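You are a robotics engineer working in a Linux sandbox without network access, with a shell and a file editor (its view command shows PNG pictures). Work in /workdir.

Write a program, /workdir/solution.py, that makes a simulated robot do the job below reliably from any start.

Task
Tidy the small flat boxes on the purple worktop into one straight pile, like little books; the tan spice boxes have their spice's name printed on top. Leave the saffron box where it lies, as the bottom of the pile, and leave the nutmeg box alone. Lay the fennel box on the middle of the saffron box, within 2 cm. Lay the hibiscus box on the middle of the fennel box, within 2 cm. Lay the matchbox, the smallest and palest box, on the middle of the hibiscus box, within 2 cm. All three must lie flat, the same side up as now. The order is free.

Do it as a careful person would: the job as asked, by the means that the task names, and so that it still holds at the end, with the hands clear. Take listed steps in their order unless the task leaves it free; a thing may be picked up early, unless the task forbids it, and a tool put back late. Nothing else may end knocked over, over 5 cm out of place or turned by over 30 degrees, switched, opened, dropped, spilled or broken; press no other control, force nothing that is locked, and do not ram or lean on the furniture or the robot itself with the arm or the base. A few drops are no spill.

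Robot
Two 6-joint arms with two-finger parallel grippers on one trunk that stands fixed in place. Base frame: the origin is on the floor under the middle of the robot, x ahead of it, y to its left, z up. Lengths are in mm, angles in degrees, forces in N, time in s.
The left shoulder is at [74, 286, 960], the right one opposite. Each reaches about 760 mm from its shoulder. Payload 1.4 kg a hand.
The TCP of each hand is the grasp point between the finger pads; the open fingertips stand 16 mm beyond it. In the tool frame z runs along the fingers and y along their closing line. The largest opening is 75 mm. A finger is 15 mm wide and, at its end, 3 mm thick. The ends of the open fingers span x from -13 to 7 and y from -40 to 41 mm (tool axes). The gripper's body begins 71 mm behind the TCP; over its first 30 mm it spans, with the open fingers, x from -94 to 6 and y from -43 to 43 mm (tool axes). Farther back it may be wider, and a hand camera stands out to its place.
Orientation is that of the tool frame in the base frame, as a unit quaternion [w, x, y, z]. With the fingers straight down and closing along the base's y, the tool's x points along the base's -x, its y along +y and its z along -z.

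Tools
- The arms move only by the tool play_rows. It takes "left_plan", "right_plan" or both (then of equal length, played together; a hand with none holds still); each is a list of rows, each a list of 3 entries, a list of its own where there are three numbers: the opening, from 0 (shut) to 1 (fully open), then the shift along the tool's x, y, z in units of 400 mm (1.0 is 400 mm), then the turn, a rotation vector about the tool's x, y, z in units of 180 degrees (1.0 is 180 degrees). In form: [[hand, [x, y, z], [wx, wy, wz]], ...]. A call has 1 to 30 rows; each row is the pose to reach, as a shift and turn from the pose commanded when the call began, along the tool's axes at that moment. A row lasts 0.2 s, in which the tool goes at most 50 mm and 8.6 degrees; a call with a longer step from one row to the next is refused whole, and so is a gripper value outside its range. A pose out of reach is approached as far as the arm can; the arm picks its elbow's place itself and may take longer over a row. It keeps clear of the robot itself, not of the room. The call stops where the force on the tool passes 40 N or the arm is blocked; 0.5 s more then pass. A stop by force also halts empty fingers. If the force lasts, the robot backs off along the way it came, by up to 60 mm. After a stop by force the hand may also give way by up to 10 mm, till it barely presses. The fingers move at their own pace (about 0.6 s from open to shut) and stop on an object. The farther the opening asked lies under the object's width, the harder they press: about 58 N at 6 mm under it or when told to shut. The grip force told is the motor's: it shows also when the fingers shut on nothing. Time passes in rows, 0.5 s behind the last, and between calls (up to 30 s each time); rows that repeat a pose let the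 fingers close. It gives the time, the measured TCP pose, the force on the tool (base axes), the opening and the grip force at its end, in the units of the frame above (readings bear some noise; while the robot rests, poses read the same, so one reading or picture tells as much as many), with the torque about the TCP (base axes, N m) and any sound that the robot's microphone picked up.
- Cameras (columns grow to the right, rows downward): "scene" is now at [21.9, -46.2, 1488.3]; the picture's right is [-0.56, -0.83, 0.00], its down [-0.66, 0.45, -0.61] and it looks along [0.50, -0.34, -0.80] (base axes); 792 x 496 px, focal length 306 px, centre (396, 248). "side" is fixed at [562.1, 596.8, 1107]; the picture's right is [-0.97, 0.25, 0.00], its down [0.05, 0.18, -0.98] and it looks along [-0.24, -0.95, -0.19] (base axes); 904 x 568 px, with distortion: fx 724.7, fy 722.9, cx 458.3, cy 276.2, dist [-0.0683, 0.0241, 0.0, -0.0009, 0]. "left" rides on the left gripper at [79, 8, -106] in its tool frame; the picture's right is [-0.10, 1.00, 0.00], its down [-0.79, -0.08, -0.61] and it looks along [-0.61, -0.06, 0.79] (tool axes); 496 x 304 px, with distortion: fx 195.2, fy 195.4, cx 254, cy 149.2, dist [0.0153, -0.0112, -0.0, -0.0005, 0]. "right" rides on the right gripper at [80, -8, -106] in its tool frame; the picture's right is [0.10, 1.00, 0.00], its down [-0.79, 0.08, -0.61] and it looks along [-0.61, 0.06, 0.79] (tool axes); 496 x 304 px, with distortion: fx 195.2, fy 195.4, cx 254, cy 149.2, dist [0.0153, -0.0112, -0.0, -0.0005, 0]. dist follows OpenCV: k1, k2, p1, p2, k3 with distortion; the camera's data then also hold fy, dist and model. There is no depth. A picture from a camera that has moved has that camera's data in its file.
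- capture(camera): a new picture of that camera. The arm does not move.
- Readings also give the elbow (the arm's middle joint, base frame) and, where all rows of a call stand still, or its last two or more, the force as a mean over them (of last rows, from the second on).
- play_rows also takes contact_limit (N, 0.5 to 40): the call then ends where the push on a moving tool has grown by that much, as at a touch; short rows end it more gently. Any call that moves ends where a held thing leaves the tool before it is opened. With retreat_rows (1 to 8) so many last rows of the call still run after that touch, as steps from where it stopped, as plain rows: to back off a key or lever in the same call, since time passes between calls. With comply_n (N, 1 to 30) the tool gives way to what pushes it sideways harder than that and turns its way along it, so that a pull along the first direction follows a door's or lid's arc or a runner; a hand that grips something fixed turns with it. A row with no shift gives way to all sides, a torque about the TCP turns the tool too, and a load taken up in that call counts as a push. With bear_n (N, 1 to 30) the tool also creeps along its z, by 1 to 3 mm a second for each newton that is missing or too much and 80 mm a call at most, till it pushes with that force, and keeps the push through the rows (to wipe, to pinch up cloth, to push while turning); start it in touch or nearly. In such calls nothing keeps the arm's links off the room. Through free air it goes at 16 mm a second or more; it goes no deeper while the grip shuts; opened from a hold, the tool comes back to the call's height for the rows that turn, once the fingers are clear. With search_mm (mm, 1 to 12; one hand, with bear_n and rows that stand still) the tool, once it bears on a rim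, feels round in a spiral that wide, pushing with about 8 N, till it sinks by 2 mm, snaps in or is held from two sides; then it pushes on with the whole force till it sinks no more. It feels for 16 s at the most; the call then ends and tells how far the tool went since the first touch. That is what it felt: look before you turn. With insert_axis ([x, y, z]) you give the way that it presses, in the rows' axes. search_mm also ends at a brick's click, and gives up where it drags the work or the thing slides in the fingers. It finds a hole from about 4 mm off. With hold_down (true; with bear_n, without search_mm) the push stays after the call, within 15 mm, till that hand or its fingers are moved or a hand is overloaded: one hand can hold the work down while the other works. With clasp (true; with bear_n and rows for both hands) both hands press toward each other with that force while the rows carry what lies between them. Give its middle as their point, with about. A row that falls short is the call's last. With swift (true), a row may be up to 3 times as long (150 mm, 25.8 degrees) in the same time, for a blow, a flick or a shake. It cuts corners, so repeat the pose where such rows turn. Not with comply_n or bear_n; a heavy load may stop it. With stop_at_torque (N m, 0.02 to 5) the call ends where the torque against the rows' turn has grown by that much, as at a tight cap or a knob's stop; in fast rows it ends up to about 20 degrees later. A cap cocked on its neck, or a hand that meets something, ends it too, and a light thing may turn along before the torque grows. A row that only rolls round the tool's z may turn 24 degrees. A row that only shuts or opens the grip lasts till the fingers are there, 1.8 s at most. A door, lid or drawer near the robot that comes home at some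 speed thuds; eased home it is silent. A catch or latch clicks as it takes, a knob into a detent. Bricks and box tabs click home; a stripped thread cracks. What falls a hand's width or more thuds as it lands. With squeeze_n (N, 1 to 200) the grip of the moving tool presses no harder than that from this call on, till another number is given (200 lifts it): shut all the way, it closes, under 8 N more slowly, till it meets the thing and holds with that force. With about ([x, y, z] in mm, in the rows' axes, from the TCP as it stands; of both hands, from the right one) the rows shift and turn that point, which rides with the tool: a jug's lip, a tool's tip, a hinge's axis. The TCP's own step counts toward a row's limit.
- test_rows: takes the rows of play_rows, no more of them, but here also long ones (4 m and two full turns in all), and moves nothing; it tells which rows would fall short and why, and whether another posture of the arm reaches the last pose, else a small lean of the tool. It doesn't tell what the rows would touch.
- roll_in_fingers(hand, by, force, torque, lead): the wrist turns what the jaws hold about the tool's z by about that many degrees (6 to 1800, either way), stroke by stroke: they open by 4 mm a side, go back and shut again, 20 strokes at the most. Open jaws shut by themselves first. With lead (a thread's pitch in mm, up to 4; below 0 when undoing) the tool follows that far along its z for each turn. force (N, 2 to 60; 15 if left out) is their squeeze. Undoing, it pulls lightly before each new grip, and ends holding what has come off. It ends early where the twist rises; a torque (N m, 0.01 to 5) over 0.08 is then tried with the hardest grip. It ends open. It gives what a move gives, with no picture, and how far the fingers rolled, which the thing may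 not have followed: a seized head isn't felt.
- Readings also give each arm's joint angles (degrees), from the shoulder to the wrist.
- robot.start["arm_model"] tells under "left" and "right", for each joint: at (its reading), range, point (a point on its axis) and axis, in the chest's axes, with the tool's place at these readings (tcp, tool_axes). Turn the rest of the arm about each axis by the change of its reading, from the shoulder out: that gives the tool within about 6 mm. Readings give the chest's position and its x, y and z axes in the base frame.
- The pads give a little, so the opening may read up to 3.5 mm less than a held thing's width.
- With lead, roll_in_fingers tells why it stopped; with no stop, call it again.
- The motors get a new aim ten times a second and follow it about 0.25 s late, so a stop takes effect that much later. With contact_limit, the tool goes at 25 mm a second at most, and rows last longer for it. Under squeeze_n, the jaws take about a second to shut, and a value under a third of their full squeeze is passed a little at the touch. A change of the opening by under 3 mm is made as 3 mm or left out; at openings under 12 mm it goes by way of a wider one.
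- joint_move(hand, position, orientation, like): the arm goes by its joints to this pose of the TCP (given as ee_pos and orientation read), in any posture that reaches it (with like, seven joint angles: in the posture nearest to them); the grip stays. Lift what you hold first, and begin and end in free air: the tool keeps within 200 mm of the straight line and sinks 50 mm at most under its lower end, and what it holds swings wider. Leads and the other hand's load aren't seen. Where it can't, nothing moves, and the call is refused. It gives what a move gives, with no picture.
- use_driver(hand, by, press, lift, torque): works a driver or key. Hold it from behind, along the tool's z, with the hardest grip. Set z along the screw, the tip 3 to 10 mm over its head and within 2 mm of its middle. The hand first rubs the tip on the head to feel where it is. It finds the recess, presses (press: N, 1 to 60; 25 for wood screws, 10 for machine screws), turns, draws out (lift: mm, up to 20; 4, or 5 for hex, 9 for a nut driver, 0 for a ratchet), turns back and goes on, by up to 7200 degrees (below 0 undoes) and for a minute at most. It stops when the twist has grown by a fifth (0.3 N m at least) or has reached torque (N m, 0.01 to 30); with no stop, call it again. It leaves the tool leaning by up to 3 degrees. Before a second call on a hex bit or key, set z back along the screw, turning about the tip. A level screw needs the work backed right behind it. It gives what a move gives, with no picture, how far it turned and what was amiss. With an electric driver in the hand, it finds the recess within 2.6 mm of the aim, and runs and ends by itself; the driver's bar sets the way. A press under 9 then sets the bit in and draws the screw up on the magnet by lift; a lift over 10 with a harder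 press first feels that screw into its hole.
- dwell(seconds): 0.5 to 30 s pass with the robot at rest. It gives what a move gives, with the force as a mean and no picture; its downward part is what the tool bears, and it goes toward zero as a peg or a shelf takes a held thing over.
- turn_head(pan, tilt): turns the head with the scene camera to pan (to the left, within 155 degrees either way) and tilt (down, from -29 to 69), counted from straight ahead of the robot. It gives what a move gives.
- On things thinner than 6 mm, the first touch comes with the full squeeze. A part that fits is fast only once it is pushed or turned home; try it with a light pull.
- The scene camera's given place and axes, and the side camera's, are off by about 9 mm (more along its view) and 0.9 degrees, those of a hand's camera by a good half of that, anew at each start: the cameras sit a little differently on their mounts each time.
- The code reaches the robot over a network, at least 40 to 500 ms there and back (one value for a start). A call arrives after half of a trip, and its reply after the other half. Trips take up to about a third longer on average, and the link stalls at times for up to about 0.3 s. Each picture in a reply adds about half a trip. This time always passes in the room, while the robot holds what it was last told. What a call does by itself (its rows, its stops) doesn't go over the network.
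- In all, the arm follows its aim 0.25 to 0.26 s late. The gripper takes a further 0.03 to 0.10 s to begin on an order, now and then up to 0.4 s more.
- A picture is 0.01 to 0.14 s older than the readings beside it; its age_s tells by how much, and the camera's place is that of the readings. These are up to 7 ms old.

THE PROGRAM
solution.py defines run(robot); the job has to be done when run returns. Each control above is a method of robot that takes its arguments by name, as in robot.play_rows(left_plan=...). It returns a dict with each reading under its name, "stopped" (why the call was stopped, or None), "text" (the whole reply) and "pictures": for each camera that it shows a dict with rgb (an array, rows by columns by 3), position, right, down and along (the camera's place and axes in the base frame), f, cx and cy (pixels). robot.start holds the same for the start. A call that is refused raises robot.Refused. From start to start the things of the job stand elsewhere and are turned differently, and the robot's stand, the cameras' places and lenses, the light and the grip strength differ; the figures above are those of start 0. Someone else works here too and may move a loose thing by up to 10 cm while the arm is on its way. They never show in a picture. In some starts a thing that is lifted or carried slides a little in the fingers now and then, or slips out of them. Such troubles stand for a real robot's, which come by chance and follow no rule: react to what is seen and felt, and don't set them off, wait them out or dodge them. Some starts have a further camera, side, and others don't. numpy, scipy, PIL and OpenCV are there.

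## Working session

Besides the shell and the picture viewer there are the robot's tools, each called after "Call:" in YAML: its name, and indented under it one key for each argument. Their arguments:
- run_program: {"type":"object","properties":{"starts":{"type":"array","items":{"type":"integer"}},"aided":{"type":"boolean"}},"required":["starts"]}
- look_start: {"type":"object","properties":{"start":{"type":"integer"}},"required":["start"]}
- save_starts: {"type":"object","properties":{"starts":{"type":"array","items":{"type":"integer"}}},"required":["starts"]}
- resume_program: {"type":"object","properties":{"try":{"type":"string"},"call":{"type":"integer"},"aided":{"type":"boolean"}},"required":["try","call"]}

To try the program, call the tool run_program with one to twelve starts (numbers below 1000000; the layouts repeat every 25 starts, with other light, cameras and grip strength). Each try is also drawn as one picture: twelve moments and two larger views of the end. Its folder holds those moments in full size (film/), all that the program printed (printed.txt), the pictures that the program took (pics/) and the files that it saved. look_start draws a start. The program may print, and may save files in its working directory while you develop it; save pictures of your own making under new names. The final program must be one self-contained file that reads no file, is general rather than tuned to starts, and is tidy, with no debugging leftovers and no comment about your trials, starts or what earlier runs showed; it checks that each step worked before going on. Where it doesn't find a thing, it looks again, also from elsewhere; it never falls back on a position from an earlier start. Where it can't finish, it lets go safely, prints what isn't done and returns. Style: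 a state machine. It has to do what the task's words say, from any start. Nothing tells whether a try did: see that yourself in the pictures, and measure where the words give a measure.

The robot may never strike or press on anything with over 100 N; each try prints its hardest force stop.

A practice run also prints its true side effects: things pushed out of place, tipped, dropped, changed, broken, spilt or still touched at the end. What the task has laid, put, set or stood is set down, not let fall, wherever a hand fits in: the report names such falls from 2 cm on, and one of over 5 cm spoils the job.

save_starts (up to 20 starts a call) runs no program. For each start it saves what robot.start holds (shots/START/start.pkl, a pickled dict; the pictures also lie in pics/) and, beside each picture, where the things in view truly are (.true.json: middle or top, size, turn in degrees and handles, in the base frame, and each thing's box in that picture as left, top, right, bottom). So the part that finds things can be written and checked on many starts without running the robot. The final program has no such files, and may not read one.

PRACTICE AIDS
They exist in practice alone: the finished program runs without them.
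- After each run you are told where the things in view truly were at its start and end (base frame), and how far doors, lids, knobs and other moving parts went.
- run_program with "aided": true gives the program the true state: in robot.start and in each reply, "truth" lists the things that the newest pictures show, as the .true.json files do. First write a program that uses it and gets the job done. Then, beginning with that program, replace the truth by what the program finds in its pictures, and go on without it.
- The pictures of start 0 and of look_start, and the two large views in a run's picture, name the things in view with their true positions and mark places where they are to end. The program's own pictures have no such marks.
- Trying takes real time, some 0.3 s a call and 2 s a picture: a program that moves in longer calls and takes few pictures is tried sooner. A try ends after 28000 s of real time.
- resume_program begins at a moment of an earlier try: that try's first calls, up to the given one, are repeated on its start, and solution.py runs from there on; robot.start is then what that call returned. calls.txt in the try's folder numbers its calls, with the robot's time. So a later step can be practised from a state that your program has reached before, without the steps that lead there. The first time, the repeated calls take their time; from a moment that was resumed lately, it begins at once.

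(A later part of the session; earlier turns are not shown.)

```bash
cd /workdir; awk '/^SET_DOWN: forced/{n++} n>=3' runs/017_start76/trace.txt | sed -n 22,100p | cut -c1-190
```

```text
    171 t288 l n 2 hand [471.4 166.5 891.5] [16.3 41.2 -0.6] lag [-1.5  1.9 -6.6] [0.4 0.7 0.2] m [135.9 164.6] w 51.3 F [0.6, 0.2, -1.6] 
    172 t289 l n 1 hand [471.  166.9 891.7] [16.3 41.1 -0.5] lag [-1.9  2.3 -6.4] [0.4 0.8 0.2] m [135.9 164.6] w 74.9 F [0.8, -0.4, -2.2] 
== survey t=289.2
    173 t294 l n17 hand [ 250.6  436.6 1001.8] [29.9  0.1 -0.8] lag [-1.3 -1.1 -4.6] [-0.2  0.3  0.1] m [ 17.9 164.6] w 74.9 F [1.3, -0.3, -1.7] 
   fennel box [585.5 279.1 849. ] -18.5 False
   hibiscus box [591.4 282.5 865. ] -17.9 0.83
   matchbox [482.6 169.7 832. ] -163.6 0.9
   nutmeg box [642.4 174.1 833. ] -90.5 0.86
   saffron box [585.5 281.3 833. ] -18.6 False
== choose t=294.8
  overhang 4.5 offset [5.9 3.5] true [3. 3.] support moved [-0.1 -0. ]
The hibiscus box lies 7 mm from the middle of the fennel box.
  PLAN matchbox left cost 10.3 w 36.0 pick [472.8 166.8 844.8] [16.4 40.   0. ] in box [10.3 -0.  12.8] [180.  40.   0.] -> hibiscus box [591.4 282.5 880. ] -18
== approach t=294.8
    176 t303 l n17 hand [474.2 168.6 908.2] [16.1 40.6 -0.4] lag [0.2 0.6 3.9] [-0.4 -0.3 -0.1] m [ 19.1 165.4] w 74.9 F [0.2, 0.5, 1.9] 
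      find matc pic 176 score 0.91 rim 1.00 in tool [43.4 -1.6 63.1] vs expected [ 0.8  0.7 -0.3] yaw -0.2 tilt 0.5
      corr [-0.5 16.1  8. ] [-0.9 -1.7 -0.4] hand [474.  169.9 908.1] [16.3 40.7 -0.7] mount [6.9 0.5 2.2]
  PLAN matchbox left cost 8.5 w 36.0 pick [472.8 166.8 844.8] [16.4 40.   0. ] in box [10.3 -0.  12.8] [180.  40.   0.] -> hibiscus box [591.4 282.5 880. ] -18
== grip t=303.2
    178 t308 l n 1 hand [474.  170.7 905.6] [16.4 40.7 -0.5] lag [-0.3  1.3  1. ] [-0.1 -0.3 -0. ] m [127.7 165.4] w 50.9 F [-2.3, 2.3, 0.6] 
    179 t309 l n 3 hand [474.3 168.5 883.9] [16.3 40.1 -0. ] lag [1.2 2.9 5.1] [-0.1 -0.4 -0. ] m [129.5 164.4] w 50.9 F [-0.2, 0.4, 1.8] 
    180 t311 l n 5 hand [473.8 163.2 862.7] [16.1 40.2 -0.2] lag [ 2.2 -0.7  5. ] [-0.3 -0.6 -0.2] m [135.7 163.8] w 50.9 F [0.6, 0.8, 2.1] 
      find matc pic 180 score 0.86 rim 1.00 in tool [10.9  4.1 30.3] vs expected [-0.1  0.   0.3] yaw -0.1 tilt 0.3
      corr [-0.5 15.9  7.8] [-0.7 -1.5 -0.3] hand [473.2 162.6 862.2] [16.2 40.   0.1] mount [6.9 0.5 2.2]
    182 t313 l n 1 hand [472.  165.7 859.6] [16.4 39.8  0.3] lag [ 0.8 -2.3  1.5] [-0.  -0.2 -0.2] m [144.  164.4] w 50.9 F [1.8, -1.2, 1.4] 
      find matc pic 182 score 0.86 rim 0.99 in tool [ 7.6  2.3 28.9] vs expected [-0.8 -1.8  0.2] yaw 0.1 tilt 0.2
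      corr [-0.8 14.   7.6] [-0.9 -1.6 -0.4] hand [471.2 163.9 859. ] [16.4 39.8  0.1] mount [6.9 0.5 2.2]
    184 t315 l n 1 hand [472.6 166.3 859.4] [16.5 39.8  0.2] lag [ 0.1 -2.7 -2.3] [ 0.1  0.1 -0.1] m [143.7 165.4] w 50.9 F [0.7, -1.1, 0.1] 
      find matc pic 184 score 0.87 rim 0.99 in tool [ 8.7 -0.1 27.9] vs expected [-0.2 -0.3  0.2] yaw 0.4 tilt 0.2
      corr [-1.  13.9  7.4] [-1.  -1.7 -0.7] hand [471.9 166.7 859. ] [16.2 39.8  0.1] mount [6.9 0.5 2.2]
    186 t317 l n 3 hand [474.7 166.9 853.9] [16.3 40.6 -0.6] lag [ 1.6 -2.2  6.6] [-0.2 -0.6 -0. ] m [145.2 165.2] w 50.9 F [-1.1, -1.0, 1.1] 
      find matc pic 186 score 0.86 rim 0.99 in tool [ 7.6  0.6 22.1] vs expected [ 0.3  0.3 -0.4] yaw -0.2 tilt 0.2
      corr [-0.8 14.1  7.9] [-0.8 -1.7 -0.5] hand [474.5 166.8 853.8] [16.5 40.6 -0.3] mount [6.9 0.5 2.2]
    188 t319 l n 2 hand [472.  167.9 843.8] [16.4 40.   0.1] lag [ 0.4 -1.4  5. ] [-0.1 -0.5  0. ] m [150.8 165.2] w 50.9 F [-1.8, 0.4, 1.8] 
      find matc pic 188 score 0.85 rim 0.96 in tool [-1.7 -1.5 16. ] vs expected [-0.5  0.3  0.1] yaw 0.0 tilt 0.6
      corr [-1.3 14.1  7.8] [-0.4 -1.4 -0.6] hand [471.2 167.8 843.2] [16.4 39.8  0.7] mount [6.9 0.5 2.2]
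    190 t320 l n 2 hand [471.2 166.9 844. ] [16.3 39.8  0.7] lag [ 0.  -0.9 -0.2] [-0.   0.  -0.1] m [150.7 164.9] w 50.9 F [-0.2, 1.0, 0.2] 
    191 t322 l n 1 hand [471.6 166.7 844.1] [16.3 39.9  0.6] lag [ 0.4 -1.1 -0.1] [-0.1 -0.1 -0.1] m [150.7 164.9] w 35.3 F [2.3, -0.6, 0.8] 
== lift t=322.3
    192 t324 l n 3 hand [467.3 169.1 865.4] [16.3 39.2  1.1] lag [-3.9  1.3 -8.8] [ 0.2  0.7 -0.1] m [138.3 164.9] w 35.3 F [-1.0, 2.0, -4.4] 
    193 t325 l n 2 hand [471.7 167.4 873.6] [16.3 39.5  0.8] lag [-3.8  2.  -9.3] [ 0.4  1.1 -0. ] m [136.7 164.9] w 35.3 F [-2.6, 2.0, -2.6] 
      find matc pic 193 score 0.71 rim 0.97 in tool [-1.7 -0.2 16.3] vs expected [-0.3  0.2  0.7] yaw -0.7 tilt 0.7
== carry t=324.9
    195 t329 l n13 hand [602.8 247.7 925.2] [-17.   40.9   0.5] lag [-1.6 -2.1  2.2] [-0.  -0.2  0.2] m [ 69.9 165. ] w 35.3 F [2.8, 0.0, 1.1] 
== aim t=329.3
      find matc pic 195 score 0.85 rim 0.66 in tool [-1.3 -0.  16.1] vs expected [ 0.5  0.  -0.1] yaw 0.3 tilt 0.1
      find hibi pic 195 score 0.96 rim 0.86 in tool [56.9 24.4 27.8] vs expected [-4.5 -5.1  1.2] yaw 0.7 tilt 2.2
      corr [ 2.  16.7  6.8] [ 0.3 -3.5 -1.3] hand [605.3 250.5 923.3] [-17.5  42.7   1.8] mount [6.9 0.5 2.2]
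      corr [ 2.  16.7  6.8] [ 0.3 -3.5 -1.3] hand [605.3 250.5 923.3] [-17.5  42.7   1.8] mount [6.9 0.5 2.2]
    197 t332 l n 4 hand [582.  285.8 906.6] [-18.4  38.9  -0.1] lag [-1.  -2.1 -5.7] [0.  0.5 0.1] m [ 71.9 210.8] w 35.3 F [-1.1, 0.9, -1.3] 
== set_down t=332.3
      find matc pic 197 NONE r=25
    199 t336 l n10 hand [536.  300.2 903.5] [-16.6  50.6   4.5] lag [-1.4 -2.3 -7.4] [-0.2  1.  -0.3] m [ 85.2 209.8] w 35.3 F [5.3, -1.1, 0.0] 
    200 t337 l n 1 hand [535.4 301.7 901.9] [-16.2  50.9   4.8] lag [-1.9 -2.3 -6.2] [-0.3  1.1 -0.5] m [177.8 210.2] w 35.3 F [3.5, -0.5, -0.4] 
    201 t338 l n 2 hand [538.3 302.1 902.2] [-15.9  52.2   5.1] lag [ 0.7 -1.9  4.1] [-0.3 -0.2 -0.4] m [173.9 210.2] w 35.3 F [-0.4, -0.6, 1.6] 
    202 t340 l n 2 hand [536.2 302.  892.2] [-15.9  52.    5.1] lag [ 0.3 -1.7  4.1] [-0.3 -0.  -0.3] m [169.2 210.2] w 35.3 F [-0.8, 0.3, 3.2] 
    203 t340 l n 1 hand [535.9 302.2 889. ] [-15.9  52.2   5.1] lag [ 0.2 -1.3  4.9] [-0.3 -0.2 -0.4] m [167.4 210.3] w 35.3 F [-0.3, 0.0, 2.0] 
    204 t342 l n 1 hand [536.3 301.7 885.7] [-16.   52.3   5.1] lag [ 0.6 -1.5  5.6] [-0.3 -0.3 -0.5] m [165.7 210.3] w 35.3 F [-0.3, -0.2, 2.5] 
      TRUTH hibiscus box [588.0, 264.0, 865.0] -> [591.0, 264.0, 865.0] yaw -18.0 tilt 0
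    205 t343 l n 1 hand [539.2 301.8 885.2] [-16.   53.    5.3] lag [ 3.8 -1.4  9.1] [-0.3 -1.1 -0.4] m [163.9 210.3] w 35.3 F [-0.8, 0.7, 3.3] 
    206 t344 l n 1 hand [539.8 301.7 884.4] [-15.9  53.9   5.5] lag [ 6.8 -1.4 12.3] [-0.3 -1.9 -0.4] m [161.7 210.3] w 35.3 F [0.1, -0.2, 2.5] 
    207 t345 l n 3 hand [540.3 301.8 884.9] [-15.9  54.2   5.5] lag [ 0.5  0.1 -0.5] [-0.1 -0.2 -0.1] m [161.5 210.2] w 35.3 F [-0.7, -1.1, 0.3] 
== release t=345.2
      TRUTH matchbox [546.0, 282.0, 880.0] -> [499.0, 296.0, 832.0] yaw -19.0 tilt 180
    208 t346 l n 1 hand [540.3 301.3 885. ] [-15.8  54.2   5.4] lag [ 0.5 -0.4 -0.4] [-0.2 -0.2  0. ] m [161.5 210.2] w 51.3 F [2.2, 0.8, 0.6] 
    209 t348 l n 5 hand [538.  300.7 921.1] [-16.   53.4   5.3] lag [-1.8 -1.  -9.3] [-0.1  0.5 -0.1] m [163.4 210.2] w 51.3 F [-0.4, 0.2, -2.8] 
    210 t350 l n 2 hand [541.3 301.5 932. ] [-16.   53.9   5.3] lag [-0.8 -0.8 -7.3] [-0.2  0.8 -0.2] m [173.3 210.3] w 51.3 F [2.0, 0.1, -1.1] 
    211 t351 l n 1 hand [540.8 302.  932. ] [-15.9  53.8   5.3] lag [-1.3 -0.3 -7.3] [-0.2  0.9 -0.1] m [173.3 210.3] w 74.9 F [4.8, 0.1, -0.5] 
== survey t=350.7
    212 t354 l n15 hand [ 251.4  439.4 1003.3] [29.8  0.6 -0.5] lag [ 0.1 -0.9 -4. ] [-0.3  0.2 -0.3] m [ 14.3 210.5] w 74.9 F [0.1, -1.4, -0.5] 
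   fennel box [585.4 279.  849. ] -18.5 False
   hibiscus box [595.8 282.4 865. ] -17.3 0.82
   matchbox [591.4 282.5 880. ] -17.9 False
   nutmeg box [642.4 174.1 833. ] -90.5 0.86
   saffron box [585.4 281.3 833. ] -18.6 False
== choose t=365.6
== search t=365.6
    221 t371 l n14 hand [ 534.8  287.8 1004.6] [-1.4 25.   0.1] lag [-1.4  2.7  2.8] [-0.2  0.1  0.1] m [ 14.9 229.2] w 74.9 F [-4.8, 1.4, -1.3] 
      find matc pic 221 NONE r=170
```

```bash
cd /workdir/dev; ls; wc -l parts/*; cat build.sh; cat parts/a_head.py
```

```text
bench.py
bench_make.py
bench_ref.py
bench_run.py
bench_var.py
brief.sh
build.sh
cases.pkl
collect.py
dbg_tail.py
edit.py
exp_common.py
exp_grip.py
fing.py
fing2.py
fit0.py
force.py
head_ev.py
head_ev2.py
head_exp.py
head_exp0.pkl
head_exp1.pkl
head_make.py
heads.pkl
ik.py
ikonly.py
kin.py
load_exp.py
load_make.py
loads.pkl
parts
parts_v0
reach.py
sheet.npy
show.py
sol.py
sw.py
t_err.py
t_err2.py
t_find.py
t_hand.py
t_head.py
t_held.py
t_over.py
t_plan.py
t_slip.py
t_survey.py
t_w.py
t_x.py
t_y.py
t_z.py
templ.py
templ2.py
util.py
variants.py
views.pkl
  182 parts/a_head.py
  365 parts/b_vision.py
  207 parts/c_arm.py
  150 parts/d_plan.py
  346 parts/e_job.py
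   27 parts/lettering.txt
 1277 total
#!/bin/bash
cd /workdir/dev
python3 - "$@" <<'PY'
import glob,sys
s=''.join(open(f).read() for f in sorted(glob.glob('parts/[a-z]_*.py'))).replace('@LETTERING@',open('parts/lettering.txt').read())
open('sol.py','w').write(s)
if 'dbg' in sys.argv: open('../solution.py','w').write(s+open('dbg_tail.py').read())
if 'final' in sys.argv: open('../solution.py','w').write(s)
PY
"""Pile the fennel box, the hibiscus box and the matchbox on the saffron box.

The head camera finds the boxes and reads their names. The hand cameras, calibrated on their own
fingers, measure each box relative to the hand before it is gripped, in the grip, and before it is
set down. A box that no single grip can bring to the pile goes by way of a free spot on the worktop.
Lengths are in mm and angles in degrees.
"""
import base64
import itertools
from dataclasses import dataclass, replace
from enum import Enum, auto

import cv2
import numpy as np
from scipy.spatial.transform import Rotation, Slerp

NAMES = ("saffron box", "fennel box", "hibiscus box", "matchbox", "nutmeg box")
PILE = NAMES[:4]                         # from the bottom up
SPICE_HALF, SPICE_ROUNDING = np.array([40.0, 30.0, 8.0]), 6.4
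MATCHBOX_HALF = np.array([26.5, 18.0, 7.0])
LAYER = 2 * SPICE_HALF[2]
WORKTOP_Z = 825.0                        # a first guess: the hand cameras measure before any touch
UP = np.array([0.0, 0.0, 1.0])
CUBE = np.array(list(itertools.product((-1.0, 1.0), repeat=3)))

# The printed words in the order of NAMES, as one PNG: each 76 x 28 mm at 3 px/mm, centred on its box.
LETTERING = """
@LETTERING@
"""
WORD_SCALE = 3
WORDS = dict(zip(NAMES, np.split(cv2.imdecode(
    np.frombuffer(base64.b64decode(LETTERING), np.uint8), cv2.IMREAD_GRAYSCALE) / np.float32(255), 5)))

# The hand in tool axes. For a finger, y counts outward from its pad.
FINGER_OUTLINE = np.array([[6.5, 19.8, -40], [6.5, 7.6, -10.7], [6.5, 2.85, 16],
                           [6.5, 0, 16], [-6, 0, 16], [-32, 0, -20]])
FINGER_ROOT = np.array([[6.5, 32, -68], [-94, 32, -68], [-94, 0, -68], [6.5, 0, -68]])
FINGER_BACK = np.array([[-6, 3, 16], [-19, 5, -2], [6.5, 5, 2], [-32, 10, -20], [-45, 20, -45]])
HOUSING = np.array([[-94, 45, -71], [-94, 15, -71], [-50, 45, -71], [6.5, 70, -68],
                    [98, 20, -103], [74, 20, -100], [45, 20, -100]])
FINGERTIP = np.array([0.0, 0.0, 16.0])
FINGERS_DOWN = np.diag([-1.0, 1.0, -1.0])
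FULL_OPENING = 75.0
SIDES = {"left": 1, "right": -1}


class Setback(Exception):
    """A step did not work out."""


# ---------------------------------------------------------------------------------------- geometry

def turn(axis, degrees):
    """Rotation matrices about the axis "x", "y" or "z", for one angle or an array of them."""
    angle = np.radians(np.asarray(degrees, float))
    k = "xyz".index(axis)
    i, j = (k + 1) % 3, (k + 2) % 3
    matrix = np.zeros(angle.shape + (3, 3))
    matrix[..., k, k] = 1
    matrix[..., i, i] = matrix[..., j, j] = np.cos(angle)
    matrix[..., j, i], matrix[..., i, j] = np.sin(angle), -np.sin(angle)
    return matrix


def rotation(vector):
    return Rotation.from_rotvec(vector, degrees=True).as_matrix()


def rotation_vector(matrix):
    return Rotation.from_matrix(matrix).as_rotvec(degrees=True)


def upright(axes):
    """The true rotation nearest to axes that rounding has bent."""
    return Rotation.from_matrix(axes).as_matrix()


def angle_between(axes, others):
    return np.degrees(np.arccos(np.clip((np.sum(axes * others, axis=(-1, -2)) - 1) / 2, -1, 1)))


def apply(matrices, vectors):
    return (matrices @ np.asarray(vectors, float)[..., None])[..., 0]


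def bearing(vectors):
    return np.degrees(np.arctan2(vectors[..., 1], vectors[..., 0]))


def wrap(angle, period=360.0):
    return (angle + period / 2) % period - period / 2


def mirrored(points):
    """Points on the +y side of the hand, followed by their twins on the other side."""
    return np.vstack([points, points * [1, -1, 1]])


def grid(*values):
    """All combinations of the given values, as one flat array for each."""
    return [a.ravel() for a in np.meshgrid(*[np.asarray(v, float) for v in values], indexing="ij")]


@dataclass(eq=False)
class Pose:
    """A place with three axes, or an array of them; a @ b carries b from a's axes into a's frame."""
    position: np.ndarray
    axes: np.ndarray

    def __getitem__(self, index):
        return replace(self, position=self.position[index], axes=self.axes[index])

    def __matmul__(self, other):
        return replace(other, position=self.position + apply(self.axes, other.position),
                       axes=self.axes @ other.axes)

    @property
    def inverse(self):
        back = np.swapaxes(self.axes, -1, -2)
        return Pose(-apply(back, self.position), back)

    @property
    def yaw(self):
        return bearing(self.axes[..., 0])

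    def shifted(self, shift):
        position = self.position + shift
        return replace(self, position=position, axes=np.broadcast_to(self.axes, position.shape + (3,)))

    def raised(self, height):
        return self.shifted(np.multiply.outer(height, UP))

    def points(self, own):
        return own @ np.swapaxes(self.axes, -1, -2) + self.position[..., None, :]

    def apart(self, other):
        return np.linalg.norm((self.position - other.position)[..., :2], axis=-1)


@dataclass(eq=False)
class Box(Pose):
    """A box's middle and its axes: x along the word, z out of the printed face."""
    name: str
    score: float = 0.0                   # how well the picture showed its word
    rim: float = 0.0                     # and what share of its outline

    @property
    def half(self):
        return MATCHBOX_HALF if self.name == "matchbox" else SPICE_HALF

    @property
    def tilt(self):
        return np.degrees(np.arccos(np.clip(self.axes[2, 2], -1, 1)))

    @property
    def reversed(self):
        return replace(self, axes=self.axes * [-1, -1, 1])

    @property
    def corners(self):
        return self.points(CUBE * self.half)

    @property
    def top(self):
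        return self.corners[:, 2].max()

    @property
    def is_raised(self):
        return self.position[2] > WORKTOP_Z + LAYER

    def distance(self, points):
        """How far the points lie beside the box."""
        own = np.abs((points - self.position) @ turn("z", self.yaw))[..., :2]
        return np.linalg.norm(np.maximum(own - self.half[:2], 0), axis=-1)


def flat_box(name, place, level, yaw):
    """A box, or an array of them, lying on so many others."""
    box = Box(place * [1, 1, 0], turn("z", yaw), name)
    return box.raised(WORKTOP_Z + level * LAYER + box.half[2])
```

```bash
cd /workdir/dev; cat parts/b_vision.py
```

```text
# ------------------------------------------------------------------------------------------ vision

def camera_pose(picture):
    axes = np.column_stack([picture["right"], picture["down"], picture["along"]])
    return Pose(np.array(picture["position"], float), upright(axes))


def sample(image, pixels):
    pixels = np.asarray(pixels, np.float32)
    values = cv2.remap(image, pixels.reshape(-1, pixels.shape[-2], 2), None, cv2.INTER_LINEAR,
                       borderMode=cv2.BORDER_REPLICATE)
    return values.reshape(pixels.shape[:-1])


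def blurred(image, sigma):
    return cv2.GaussianBlur(image, (0, 0), sigma) if sigma else image


def morphed(image, operation, size):
    return cv2.morphologyEx(image, operation, np.ones((size, size)))


class View:
    """A picture with the pose of its camera, and a mask of what is known to stand in the way."""

    def __init__(self, picture, camera):
        self.camera = camera
        self.focal = np.array([picture["f"], picture.get("fy", picture["f"])])
        self.middle = np.array([picture["cx"], picture["cy"]])
        self.distortion = picture.get("dist", np.zeros(5))
        self.red, self.green, self.blue = cv2.split(picture["rgb"].astype(np.float32))
        self.tan = blurred(self.green - self.blue, 0.6)      # positive on a box, negative on purple
        self.pale = np.minimum(self.green, self.blue)        # highest on the matchbox
        self.clear = np.zeros_like(self.green)
        self.clear[2:-2, 2:-2] = 1

    def project(self, points):
        own = (points - self.camera.position) @ self.camera.axes
        x, y = (own[..., i] / np.maximum(own[..., 2], 1.0) for i in (0, 1))
        k1, k2, p1, p2, k3 = self.distortion
        r2 = np.minimum(x * x + y * y, 3.0)
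        radial = 1 + r2 * (k1 + r2 * (k2 + r2 * k3))
        return self.middle + self.focal * np.stack(
            [x * (radial + 2 * p1 * y) + p2 * (r2 + 2 * x * x),
             y * (radial + 2 * p2 * x) + p1 * (r2 + 2 * y * y)], axis=-1)

    def on_plane(self, pixels, height):
        """The points at that height which the pixels show, for a lens without distortion."""
        rays = np.insert((pixels - self.middle) / self.focal, 2, 1.0, axis=-1) @ self.camera.axes.T
        return self.camera.position + rays * (height - self.camera.position[2]) / rays[..., 2:]

    def silhouette(self, points):
        """A mask of the points' convex hull."""
        mask = np.zeros(self.green.shape, np.uint8)
        pixels = np.clip(self.project(points), -2000, 2000)
        cv2.fillConvexPoly(mask, cv2.convexHull(np.round(pixels * 8).astype(np.int32)), 1, shift=3)
        return mask

    def hide(self, points):
        self.clear[morphed(self.silhouette(points), cv2.MORPH_DILATE, 5) > 0] = 0

    def sees(self, pixels):
        return sample(self.clear, pixels) > 0.99


def find_edges(image, pixels, normals, reach):
    """Along each normal, the place where the image falls most steeply, and by how much."""
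    steps = np.arange(-reach - 1, reach + 1.01, 0.5)
    lines = pixels[:, None] + steps[:, None] * normals[:, None]
    across = normals[:, None, ::-1] * [1, -1]
    profile = sum(sample(image, lines + k * across) for k in (-0.7, 0, 0.7)) / 3
    fall = profile[:, :-4] - profile[:, 4:]
    best = fall[:, 1:-1].argmax(axis=1) + 1
    before, peak, after = (fall[np.arange(len(best)), best + k] for k in (-1, 0, 1))
    finer = np.clip(0.5 * (before - after) / np.minimum(before - 2 * peak + after, -1e-6), -1, 1)
    return pixels + (steps[best + 2] + 0.5 * finer)[:, None] * normals, peak


def pose_slopes(view, points, pivot):
    """How the points' pixels move as they turn about the pivot and shift: (points, 2, 6)."""
    moves = [np.cross(np.radians(e), points - pivot) for e in np.eye(3)] + list(np.eye(3))
    pixels = view.project(points)
    return np.stack([(view.project(points + 0.01 * move) - pixels) / 0.01 for move in moves], axis=-1)


def calibrate_mount(picture, nominal):
    """The hand camera's pose in tool axes, fitted to the open fingers, and what share of their outline fits."""
    counts = (10, 10, 3, 4, 14)
    sides = np.diff(FINGER_OUTLINE, axis=0)
    points = np.vstack([start + np.outer((np.arange(n) + 0.5) / n, side)
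                        for start, side, n in zip(FINGER_OUTLINE, sides, counts)])
    points = mirrored(points + [0, FULL_OPENING / 2, 0])
    tangents = np.repeat(sides / np.linalg.norm(sides, axis=1)[:, None], counts, axis=0)
    tangents = np.vstack([tangents, tangents * [-1, 1, -1]])
    view, prior, error = View(picture, nominal), np.diag([0.4] * 3 + [0.004] * 3), np.zeros(6)
    dark_grey = -blurred(np.minimum(np.abs(view.red - view.green) + np.maximum(view.green - 110, 0), 45), 0.5)
    for reach in (18, 14, 10, 7, 4, 3, 2.5, 2.5):
        pixels = view.project(points)
        normals = (view.project(points + tangents) - pixels)[:, ::-1] * [-1, 1]
        normals /= np.linalg.norm(normals, axis=1)[:, None]
        edges, strength = find_edges(dark_grey, pixels, normals, reach)
        for _ in range(3):
            miss = np.sum((view.project(points) - edges) * normals, axis=1)
            slopes = -np.einsum("nk,nkj->nj", normals, pose_slopes(view, points, view.camera.position))
            weights = (strength > 8) / (1 + (miss / (reach / 4)) ** 2)
            error -= np.linalg.solve(slopes.T * weights @ slopes + prior,
                                     slopes.T @ (weights * miss) + prior @ error)
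            view.camera = Pose(nominal.position + error[3:], rotation(error[:3]) @ nominal.axes)
    return view.camera, np.mean((np.abs(miss) < 1) & (strength > 8))


def rim_points(view, box, count=80):
    """Points round a spice box's silhouette or round the matchbox's top, in the box's own axes."""
    eye = box.inverse @ view.camera
    if box.name == "matchbox":
        points = CUBE[1::2] * box.half
    else:
        balls = CUBE * (box.half - SPICE_ROUNDING)
        first = np.cross(balls - eye.position, [0.3, 0.9, 0.1])
        second = np.cross(balls - eye.position, first)
        first, second = (v / np.linalg.norm(v, axis=1)[:, None] for v in (first, second))
        points = np.vstack([balls + SPICE_ROUNDING * (np.cos(a) * first + np.sin(a) * second)
                            for a in np.radians(np.arange(0, 360, 15))])
    own = eye.inverse.points(points)
    flat = own[:, :2] / np.maximum(own[:, 2:], 1.0)
    hull = cv2.convexHull((flat * 200).astype(np.float32), returnPoints=False).ravel()
    hull = np.append(hull, hull[0])
    way = np.append(0, np.cumsum(np.linalg.norm(np.diff(flat[hull], axis=0), axis=1)))
    stops = np.linspace(0, way[-1], count, endpoint=False)
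    return np.column_stack([np.interp(stops, way, points[hull, k]) for k in range(3)])


def word_ink(name, x, y, blur):
    """The ink of a box's word at places on its top, blurred by (along, across) mm."""
    word = cv2.GaussianBlur(np.pad(WORDS[name], 40), (0, 0), sigmaX=blur[0] * WORD_SCALE,
                            sigmaY=blur[1] * WORD_SCALE)
    middle = (np.array(word.shape[::-1]) - 1) / 2
    return sample(word, middle + WORD_SCALE * np.stack([x, -y], axis=-1))


def label_points(box, pitch):
    """A grid over the word and the blank margin round it, in the box's own axes."""
    length, width = (23.5, 10) if box.name == "matchbox" else (33, 17)
    x, y = grid(np.linspace(-length, length, int(2 * length / pitch)),
                np.linspace(-width, width, int(2 * width / pitch)))
    return np.column_stack([x, y, np.full_like(x, box.half[2])])


def fit_box(view, box, tilt_doubt, height_doubt, blurs=(2.0, 1.2, 0.6, 0.0), rim_weight=1.0):
    """Refine a box's pose on its word and its rim; the doubts say how far it may tip and rise."""
    normal, anchor = box.axes[:, 2], box.position
    prior = np.zeros((6, 6))
    prior[:3, :3] = (np.eye(3) - np.outer(normal, normal)) / tilt_doubt ** 2
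    prior[3:, 3:] = np.outer(normal, normal) / height_doubt ** 2
    face = view.pale if box.name == "matchbox" else view.tan + 0.15 * view.green
    for blur in blurs:
        ends = view.project(box.points(np.eye(3) * [1, 1, 0] + UP * box.half[2]))
        scale = np.linalg.norm(ends[:2] - ends[2], axis=1) + 1e-3          # px per mm, along and across
        label = label_points(box, np.clip(0.8 / scale.max(), 1.0, 2.0))
        ink = word_ink(box.name, label[:, 0], label[:, 1], np.clip(np.hypot(0.7, blur) / scale, 0.2, 8))
        u, v = (label[:, :2] / 30).T
        shading = np.column_stack([ink, ink * u, ink * v, u ** 0, u, v, u * u, u * v, u ** 3])
        image = blurred(view.green, blur)
        gradients = [cv2.Sobel(image, -1, *order, ksize=3) / 8 for order in ((1, 0), (0, 1))]

        rim = rim_points(view, box)
        pixels = view.project(box.points(rim))
        normals = (np.roll(pixels, -1, axis=0) - np.roll(pixels, 1, axis=0))[:, ::-1] * [1, -1]
        normals /= np.linalg.norm(normals, axis=1)[:, None] + 1e-9
        normals *= np.sign(np.sum(normals * (pixels - pixels.mean(axis=0))))
        edges, strength = find_edges(face, pixels, normals, 1.5 + 1.5 * blur)
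        in_sight = view.sees(edges) & view.sees(edges + 2 * normals)
        found = in_sight & (strength > 12)

        trust = np.ones(len(label))
        for _ in range(3):
            points = box.points(label)
            pixels = view.project(points)
            seen = view.sees(pixels)
            if seen.mean() < 0.3:
                return replace(box, score=0.0, rim=0.0)
            light = sample(image, pixels)
            weights = trust * seen
            solver = np.linalg.pinv(shading.T * weights @ shading) @ (shading.T * weights)
            levels = solver @ light
            contrast = max(-levels[0], 30.0)
            miss = (light - shading @ levels) / contrast
            trust = 1 / (1 + (miss / 0.25) ** 2)
            slopes = np.einsum("kn,nkj->nj", [sample(g, pixels) for g in gradients],
                               pose_slopes(view, points, box.position)) / contrast
            slopes -= shading @ (solver @ slopes)
            weights = trust * seen * 3000 * min(scale.prod(), 1.0) / len(label)
            hessian, pull = slopes.T * weights @ slopes, slopes.T @ (weights * miss)

            points = box.points(rim)
            miss = np.sum((view.project(points) - edges) * normals, axis=1)
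            slopes = np.einsum("nk,nkj->nj", normals, pose_slopes(view, points, box.position))
            weights = rim_weight * found / (1 + (miss / (0.4 + 0.5 * blur)) ** 2)
            hessian, pull = hessian + slopes.T * weights @ slopes, pull + slopes.T @ (weights * miss)

            strayed = np.append(np.degrees(np.cross(normal, box.axes[:, 2])), box.position - anchor)
            step = -np.linalg.solve(hessian + prior + 0.01 * np.eye(6), pull + prior @ strayed)
            step /= max(1.0, np.abs(step).max() / 5)
            box = replace(box, position=box.position + step[3:], axes=rotation(step[:3]) @ box.axes)
    plain = shading[seen, 3:]
    light, ink = (v[seen] - plain @ np.linalg.lstsq(plain, v[seen], rcond=None)[0] for v in (light, ink))
    return replace(box, score=-light @ ink / (np.linalg.norm(light) * np.linalg.norm(ink) + 1e-9),
                   rim=np.sum(found & (np.abs(miss) < 1)) / max(in_sight.sum(), len(rim) / 2))


def search_boxes(view, names, near, radius, turns=range(0, 180, 5)):
    """Rough poses for the named boxes in the plane of near's top: the best few for either way round."""
    pitch = 2.0

    def window(length, width):
        return np.meshgrid(*(np.arange(-(v // pitch), v // pitch + 1) * pitch for v in (length, width)))

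    def match(image, pattern):
        scores = cv2.matchTemplate(image.astype(np.float32), pattern.astype(np.float32), cv2.TM_CCOEFF_NORMED)
        return np.pad(scores, [(n // 2, n // 2) for n in pattern.shape], constant_values=-1)

    x, y = window(radius + 62, radius + 62)
    pixels = view.project(near.points(np.dstack([x, y, np.full_like(x, near.half[2])])))
    seen, light = view.sees(pixels), sample(view.green, pixels)
    speckle = np.random.default_rng(0).normal(0, 0.02, x.shape)       # keeps blank areas from matching
    tan = np.clip(sample(view.tan, pixels) / 20, 0, 1)
    pale = morphed(sample(view.pale, pixels), cv2.MORPH_CLOSE, 3) / 255
    ink = (1 - light / (morphed(light, cv2.MORPH_CLOSE, 5) + 1)) * morphed(tan, cv2.MORPH_CLOSE, 5)
    ink = blurred(ink * seen, 0.5) + speckle
    faces = {False: np.where(seen, tan, 0.5) + speckle, True: np.where(seen, pale, 0.4) + speckle}

    shapes, words = {}, {}
    for name in names:
        small, half = name == "matchbox", replace(near, name=name).half
        u, v = window(half[0] + 8, half[1] + 8)
        shapes[small] = blurred(((np.abs(u) < half[0]) & (np.abs(v) < half[1])) * 1.0, 1.0)
        words[name] = word_ink(name, *window(half[0] - 5, 14 if small else 18), (1.5, 1.5))
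    peaks, outside = [], np.hypot(x, y) > radius
    for spin in turn("z", turns):
        source = (np.dstack([x, y]) @ spin[:2, :2].T - x[0, 0]) / pitch
        shape_scores = {small: match(sample(faces[small], source), shapes[small]) for small in shapes}
        turned_ink = sample(ink, source)
        for name, flip in itertools.product(names, (1, -1)):
            scores = shape_scores[name == "matchbox"] + match(turned_ink, words[name][::flip, ::flip])
            scores[outside] = -1
            for k in zip(*np.nonzero((scores == morphed(scores, cv2.MORPH_DILATE, 21)) & (scores > 0.3))):
                box = Box(spin @ [x[k], y[k], near.half[2]], spin * [flip, flip, 1], name, scores[k])
                peaks.append((box, flip))
    best = {}
    for box, flip in sorted(peaks, key=lambda peak: -peak[0].score):
        rivals = best.setdefault((box.name, flip), [])
        if len(rivals) < 1 + radius // 40 and all(box.apart(rival) > 25 for rival in rivals):
            rivals.append(box)
    return [near @ box.raised(-box.half[2]) for rivals in best.values() for box in rivals]


def find_box(view, near, radius, turns=range(-20, 21, 5)):
    """The box as a hand camera shows it within radius of where it is expected, or None.

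    Where glare hides the word, the outline will do, but only close to the expected place.
    """
    def merit(box):
        moved = near.inverse @ box
        return box.score + box.rim - 0.25 * np.linalg.norm(moved.position) / radius - 0.01 * moved.tilt

    def best_fit(guesses):
        return max((fit_box(view, guess, tilt_doubt=6, height_doubt=15) for guess in guesses), key=merit)

    planes = [near.shifted(height * near.axes[:, 2]) for height in (0, -10, 10)]
    box = best_fit([near] + [rough for plane in planes
                             for rough in search_boxes(view, [near.name], plane, radius, turns)])
    for _ in range(3):                   # the fit may have caught one letter off, or wrong way round
        if box.score + box.rim > 1.8:
            break
        shifts = np.vstack([np.outer((-10, -5, 5, 10), box.axes[:, 0]),
                            np.outer((-0.06, 0.06), box.position - view.camera.position)])
        other = best_fit([box.shifted(shift) for shift in shifts] + [box.reversed])
        if merit(other) < merit(box) + 0.02:
            break
        box = other
    outlined = box.rim > 0.85 or box.score + box.rim > 1.3
    return box if box.score > 0.85 or outlined and np.linalg.norm(box.position - near.position) < 40 else None


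def find_load(view, held):
    """The box in the grip, or None. The pads set it straight, but it may slide and pivot between them."""
    across = held.axes[:, np.abs(held.axes[1, :2]).argmax()]
    squaring = rotation(np.degrees(np.cross(across * np.sign(across[1]), [0, 1, 0])))
    held = replace(held, position=held.position * [1, 0, 1], axes=squaring @ held.axes)
    box = find_box(view, held, 25)
    if box:
        return box
    fits = [fit_box(view, Pose(FINGERTIP - pivot @ FINGERTIP, pivot) @ held, tilt_doubt=6, height_doubt=15)
            for pivot in turn("y", (-12, 0, 12))]
    box = max(fits, key=lambda fit: fit.score + fit.rim)
    return box if box.score + box.rim > 0.95 else None


class Overview(View):
    """The head camera's picture: the worktop's outline and the boxes whose words can be read.

    The matchbox is told by its outline too, of which less shows on the pile than on the purple.
    """

    def __init__(self, picture, matchbox_piled):
        super().__init__(picture, camera_pose(picture))
        purple = (self.red - self.green > 14) & (self.tan < -10) & (self.red > self.blue - 10)
        count, labels, stats, _ = cv2.connectedComponentsWithStats(
            morphed(purple.astype(np.uint8), cv2.MORPH_OPEN, 3))
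        if count < 2:
            raise Setback("the worktop is not in view")
        pixels = np.argwhere(labels == 1 + stats[1:, cv2.CC_STAT_AREA].argmax())[:, ::-1]
        hull = cv2.convexHull(pixels.astype(np.int32))[:, 0]
        self.worktop = self.on_plane(hull, WORKTOP_Z)
        patches = self.silhouette(self.worktop) * (self.tan > 8) * (self.green > 50)
        self.patches = morphed(morphed(patches, cv2.MORPH_CLOSE, 3), cv2.MORPH_OPEN, 3)
        self.boxes = {}
        for box in sorted(self.candidates(), key=lambda box: -box.score - box.rim / 4):
            if box.name == "matchbox" and box.rim < (0.55 if matchbox_piled else 0.85):
                continue
            if all(box.name != other.name and box.apart(other) > 35 for other in self.boxes.values()):
                self.boxes[box.name] = box

    def candidates(self):
        count, labels, stats, _ = cv2.connectedComponentsWithStats(self.patches)
        for label in range(1, count):
            if 80 < stats[label, cv2.CC_STAT_AREA] < 8000:
                points = self.on_plane(np.argwhere(labels == label)[:, ::-1], WORKTOP_Z + LAYER)
                near = flat_box(PILE[0], points.mean(axis=0), 0, 0)
                radius = np.linalg.norm(points - near.position, axis=1).max() - 25
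                for rough in search_boxes(self, NAMES, near, np.clip(radius, 12, 120)):
                    for level in {0, NAMES.index(rough.name) % len(PILE)}:
                        box = fit_box(self, self.at_level(rough, level), tilt_doubt=0.05, height_doubt=0.05,
                                      blurs=(0.8, 0.4, 0.0), rim_weight=0.3 if rough.name == "matchbox" else 0.05)
                        if box.score + box.rim / 4 > 0.8:
                            yield replace(self.at_level(box, 0), score=box.score, rim=box.rim)

    def at_level(self, box, level):
        """Where a box that was seen lies, if so many others are under it."""
        pixel = self.project(box.position + UP * box.half[2])
        top = self.on_plane(pixel, WORKTOP_Z + level * LAYER + 2 * box.half[2])
        return flat_box(box.name, top, level, box.yaw)

    def fit_under(self, top, hidden, others):
        """Shift the boxes under a pile's top to fill the patch round it; also tells what misfit remains."""
        def cover(boxes):
            return np.max([self.silhouette(box.points(rim_points(self, box))) for box in boxes], axis=0)

        hidden = [box.shifted((top.position - hidden[0].position) * [1, 1, 0]) for box in hidden]
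        known = np.max([self.silhouette(box.corners) for box in [top] + others], axis=0)
        evidence = (2 * self.patches.astype(np.float32) - 1) * (1 - known)
        shifts = np.column_stack(grid(*[np.arange(-14, 14.1, 0.5)] * 2))
        votes = sample(evidence, np.argwhere(cover(hidden))[:, ::-1] + shifts[:, None]).sum(axis=1)
        middle, best = hidden[0].position, (votes - np.linalg.norm(shifts, axis=1)).argmax()
        shift = self.on_plane(self.project(middle) + shifts[best], middle[2]) - middle
        hidden = [box.shifted(shift) for box in hidden]

        model = cover([top] + hidden)
        labels = cv2.connectedComponents(self.patches | model)[1]
        patch = self.patches * (labels == labels[model > 0].max())
        strays = [(cv2.distanceTransform(1 - (mask | known), cv2.DIST_L2, 5) * within).max()
                  for mask, within in ((model, patch), (patch, model))]
        return hidden, max(strays) * (middle - self.camera.position) @ self.camera.axes[:, 2] / self.focal[0]
```

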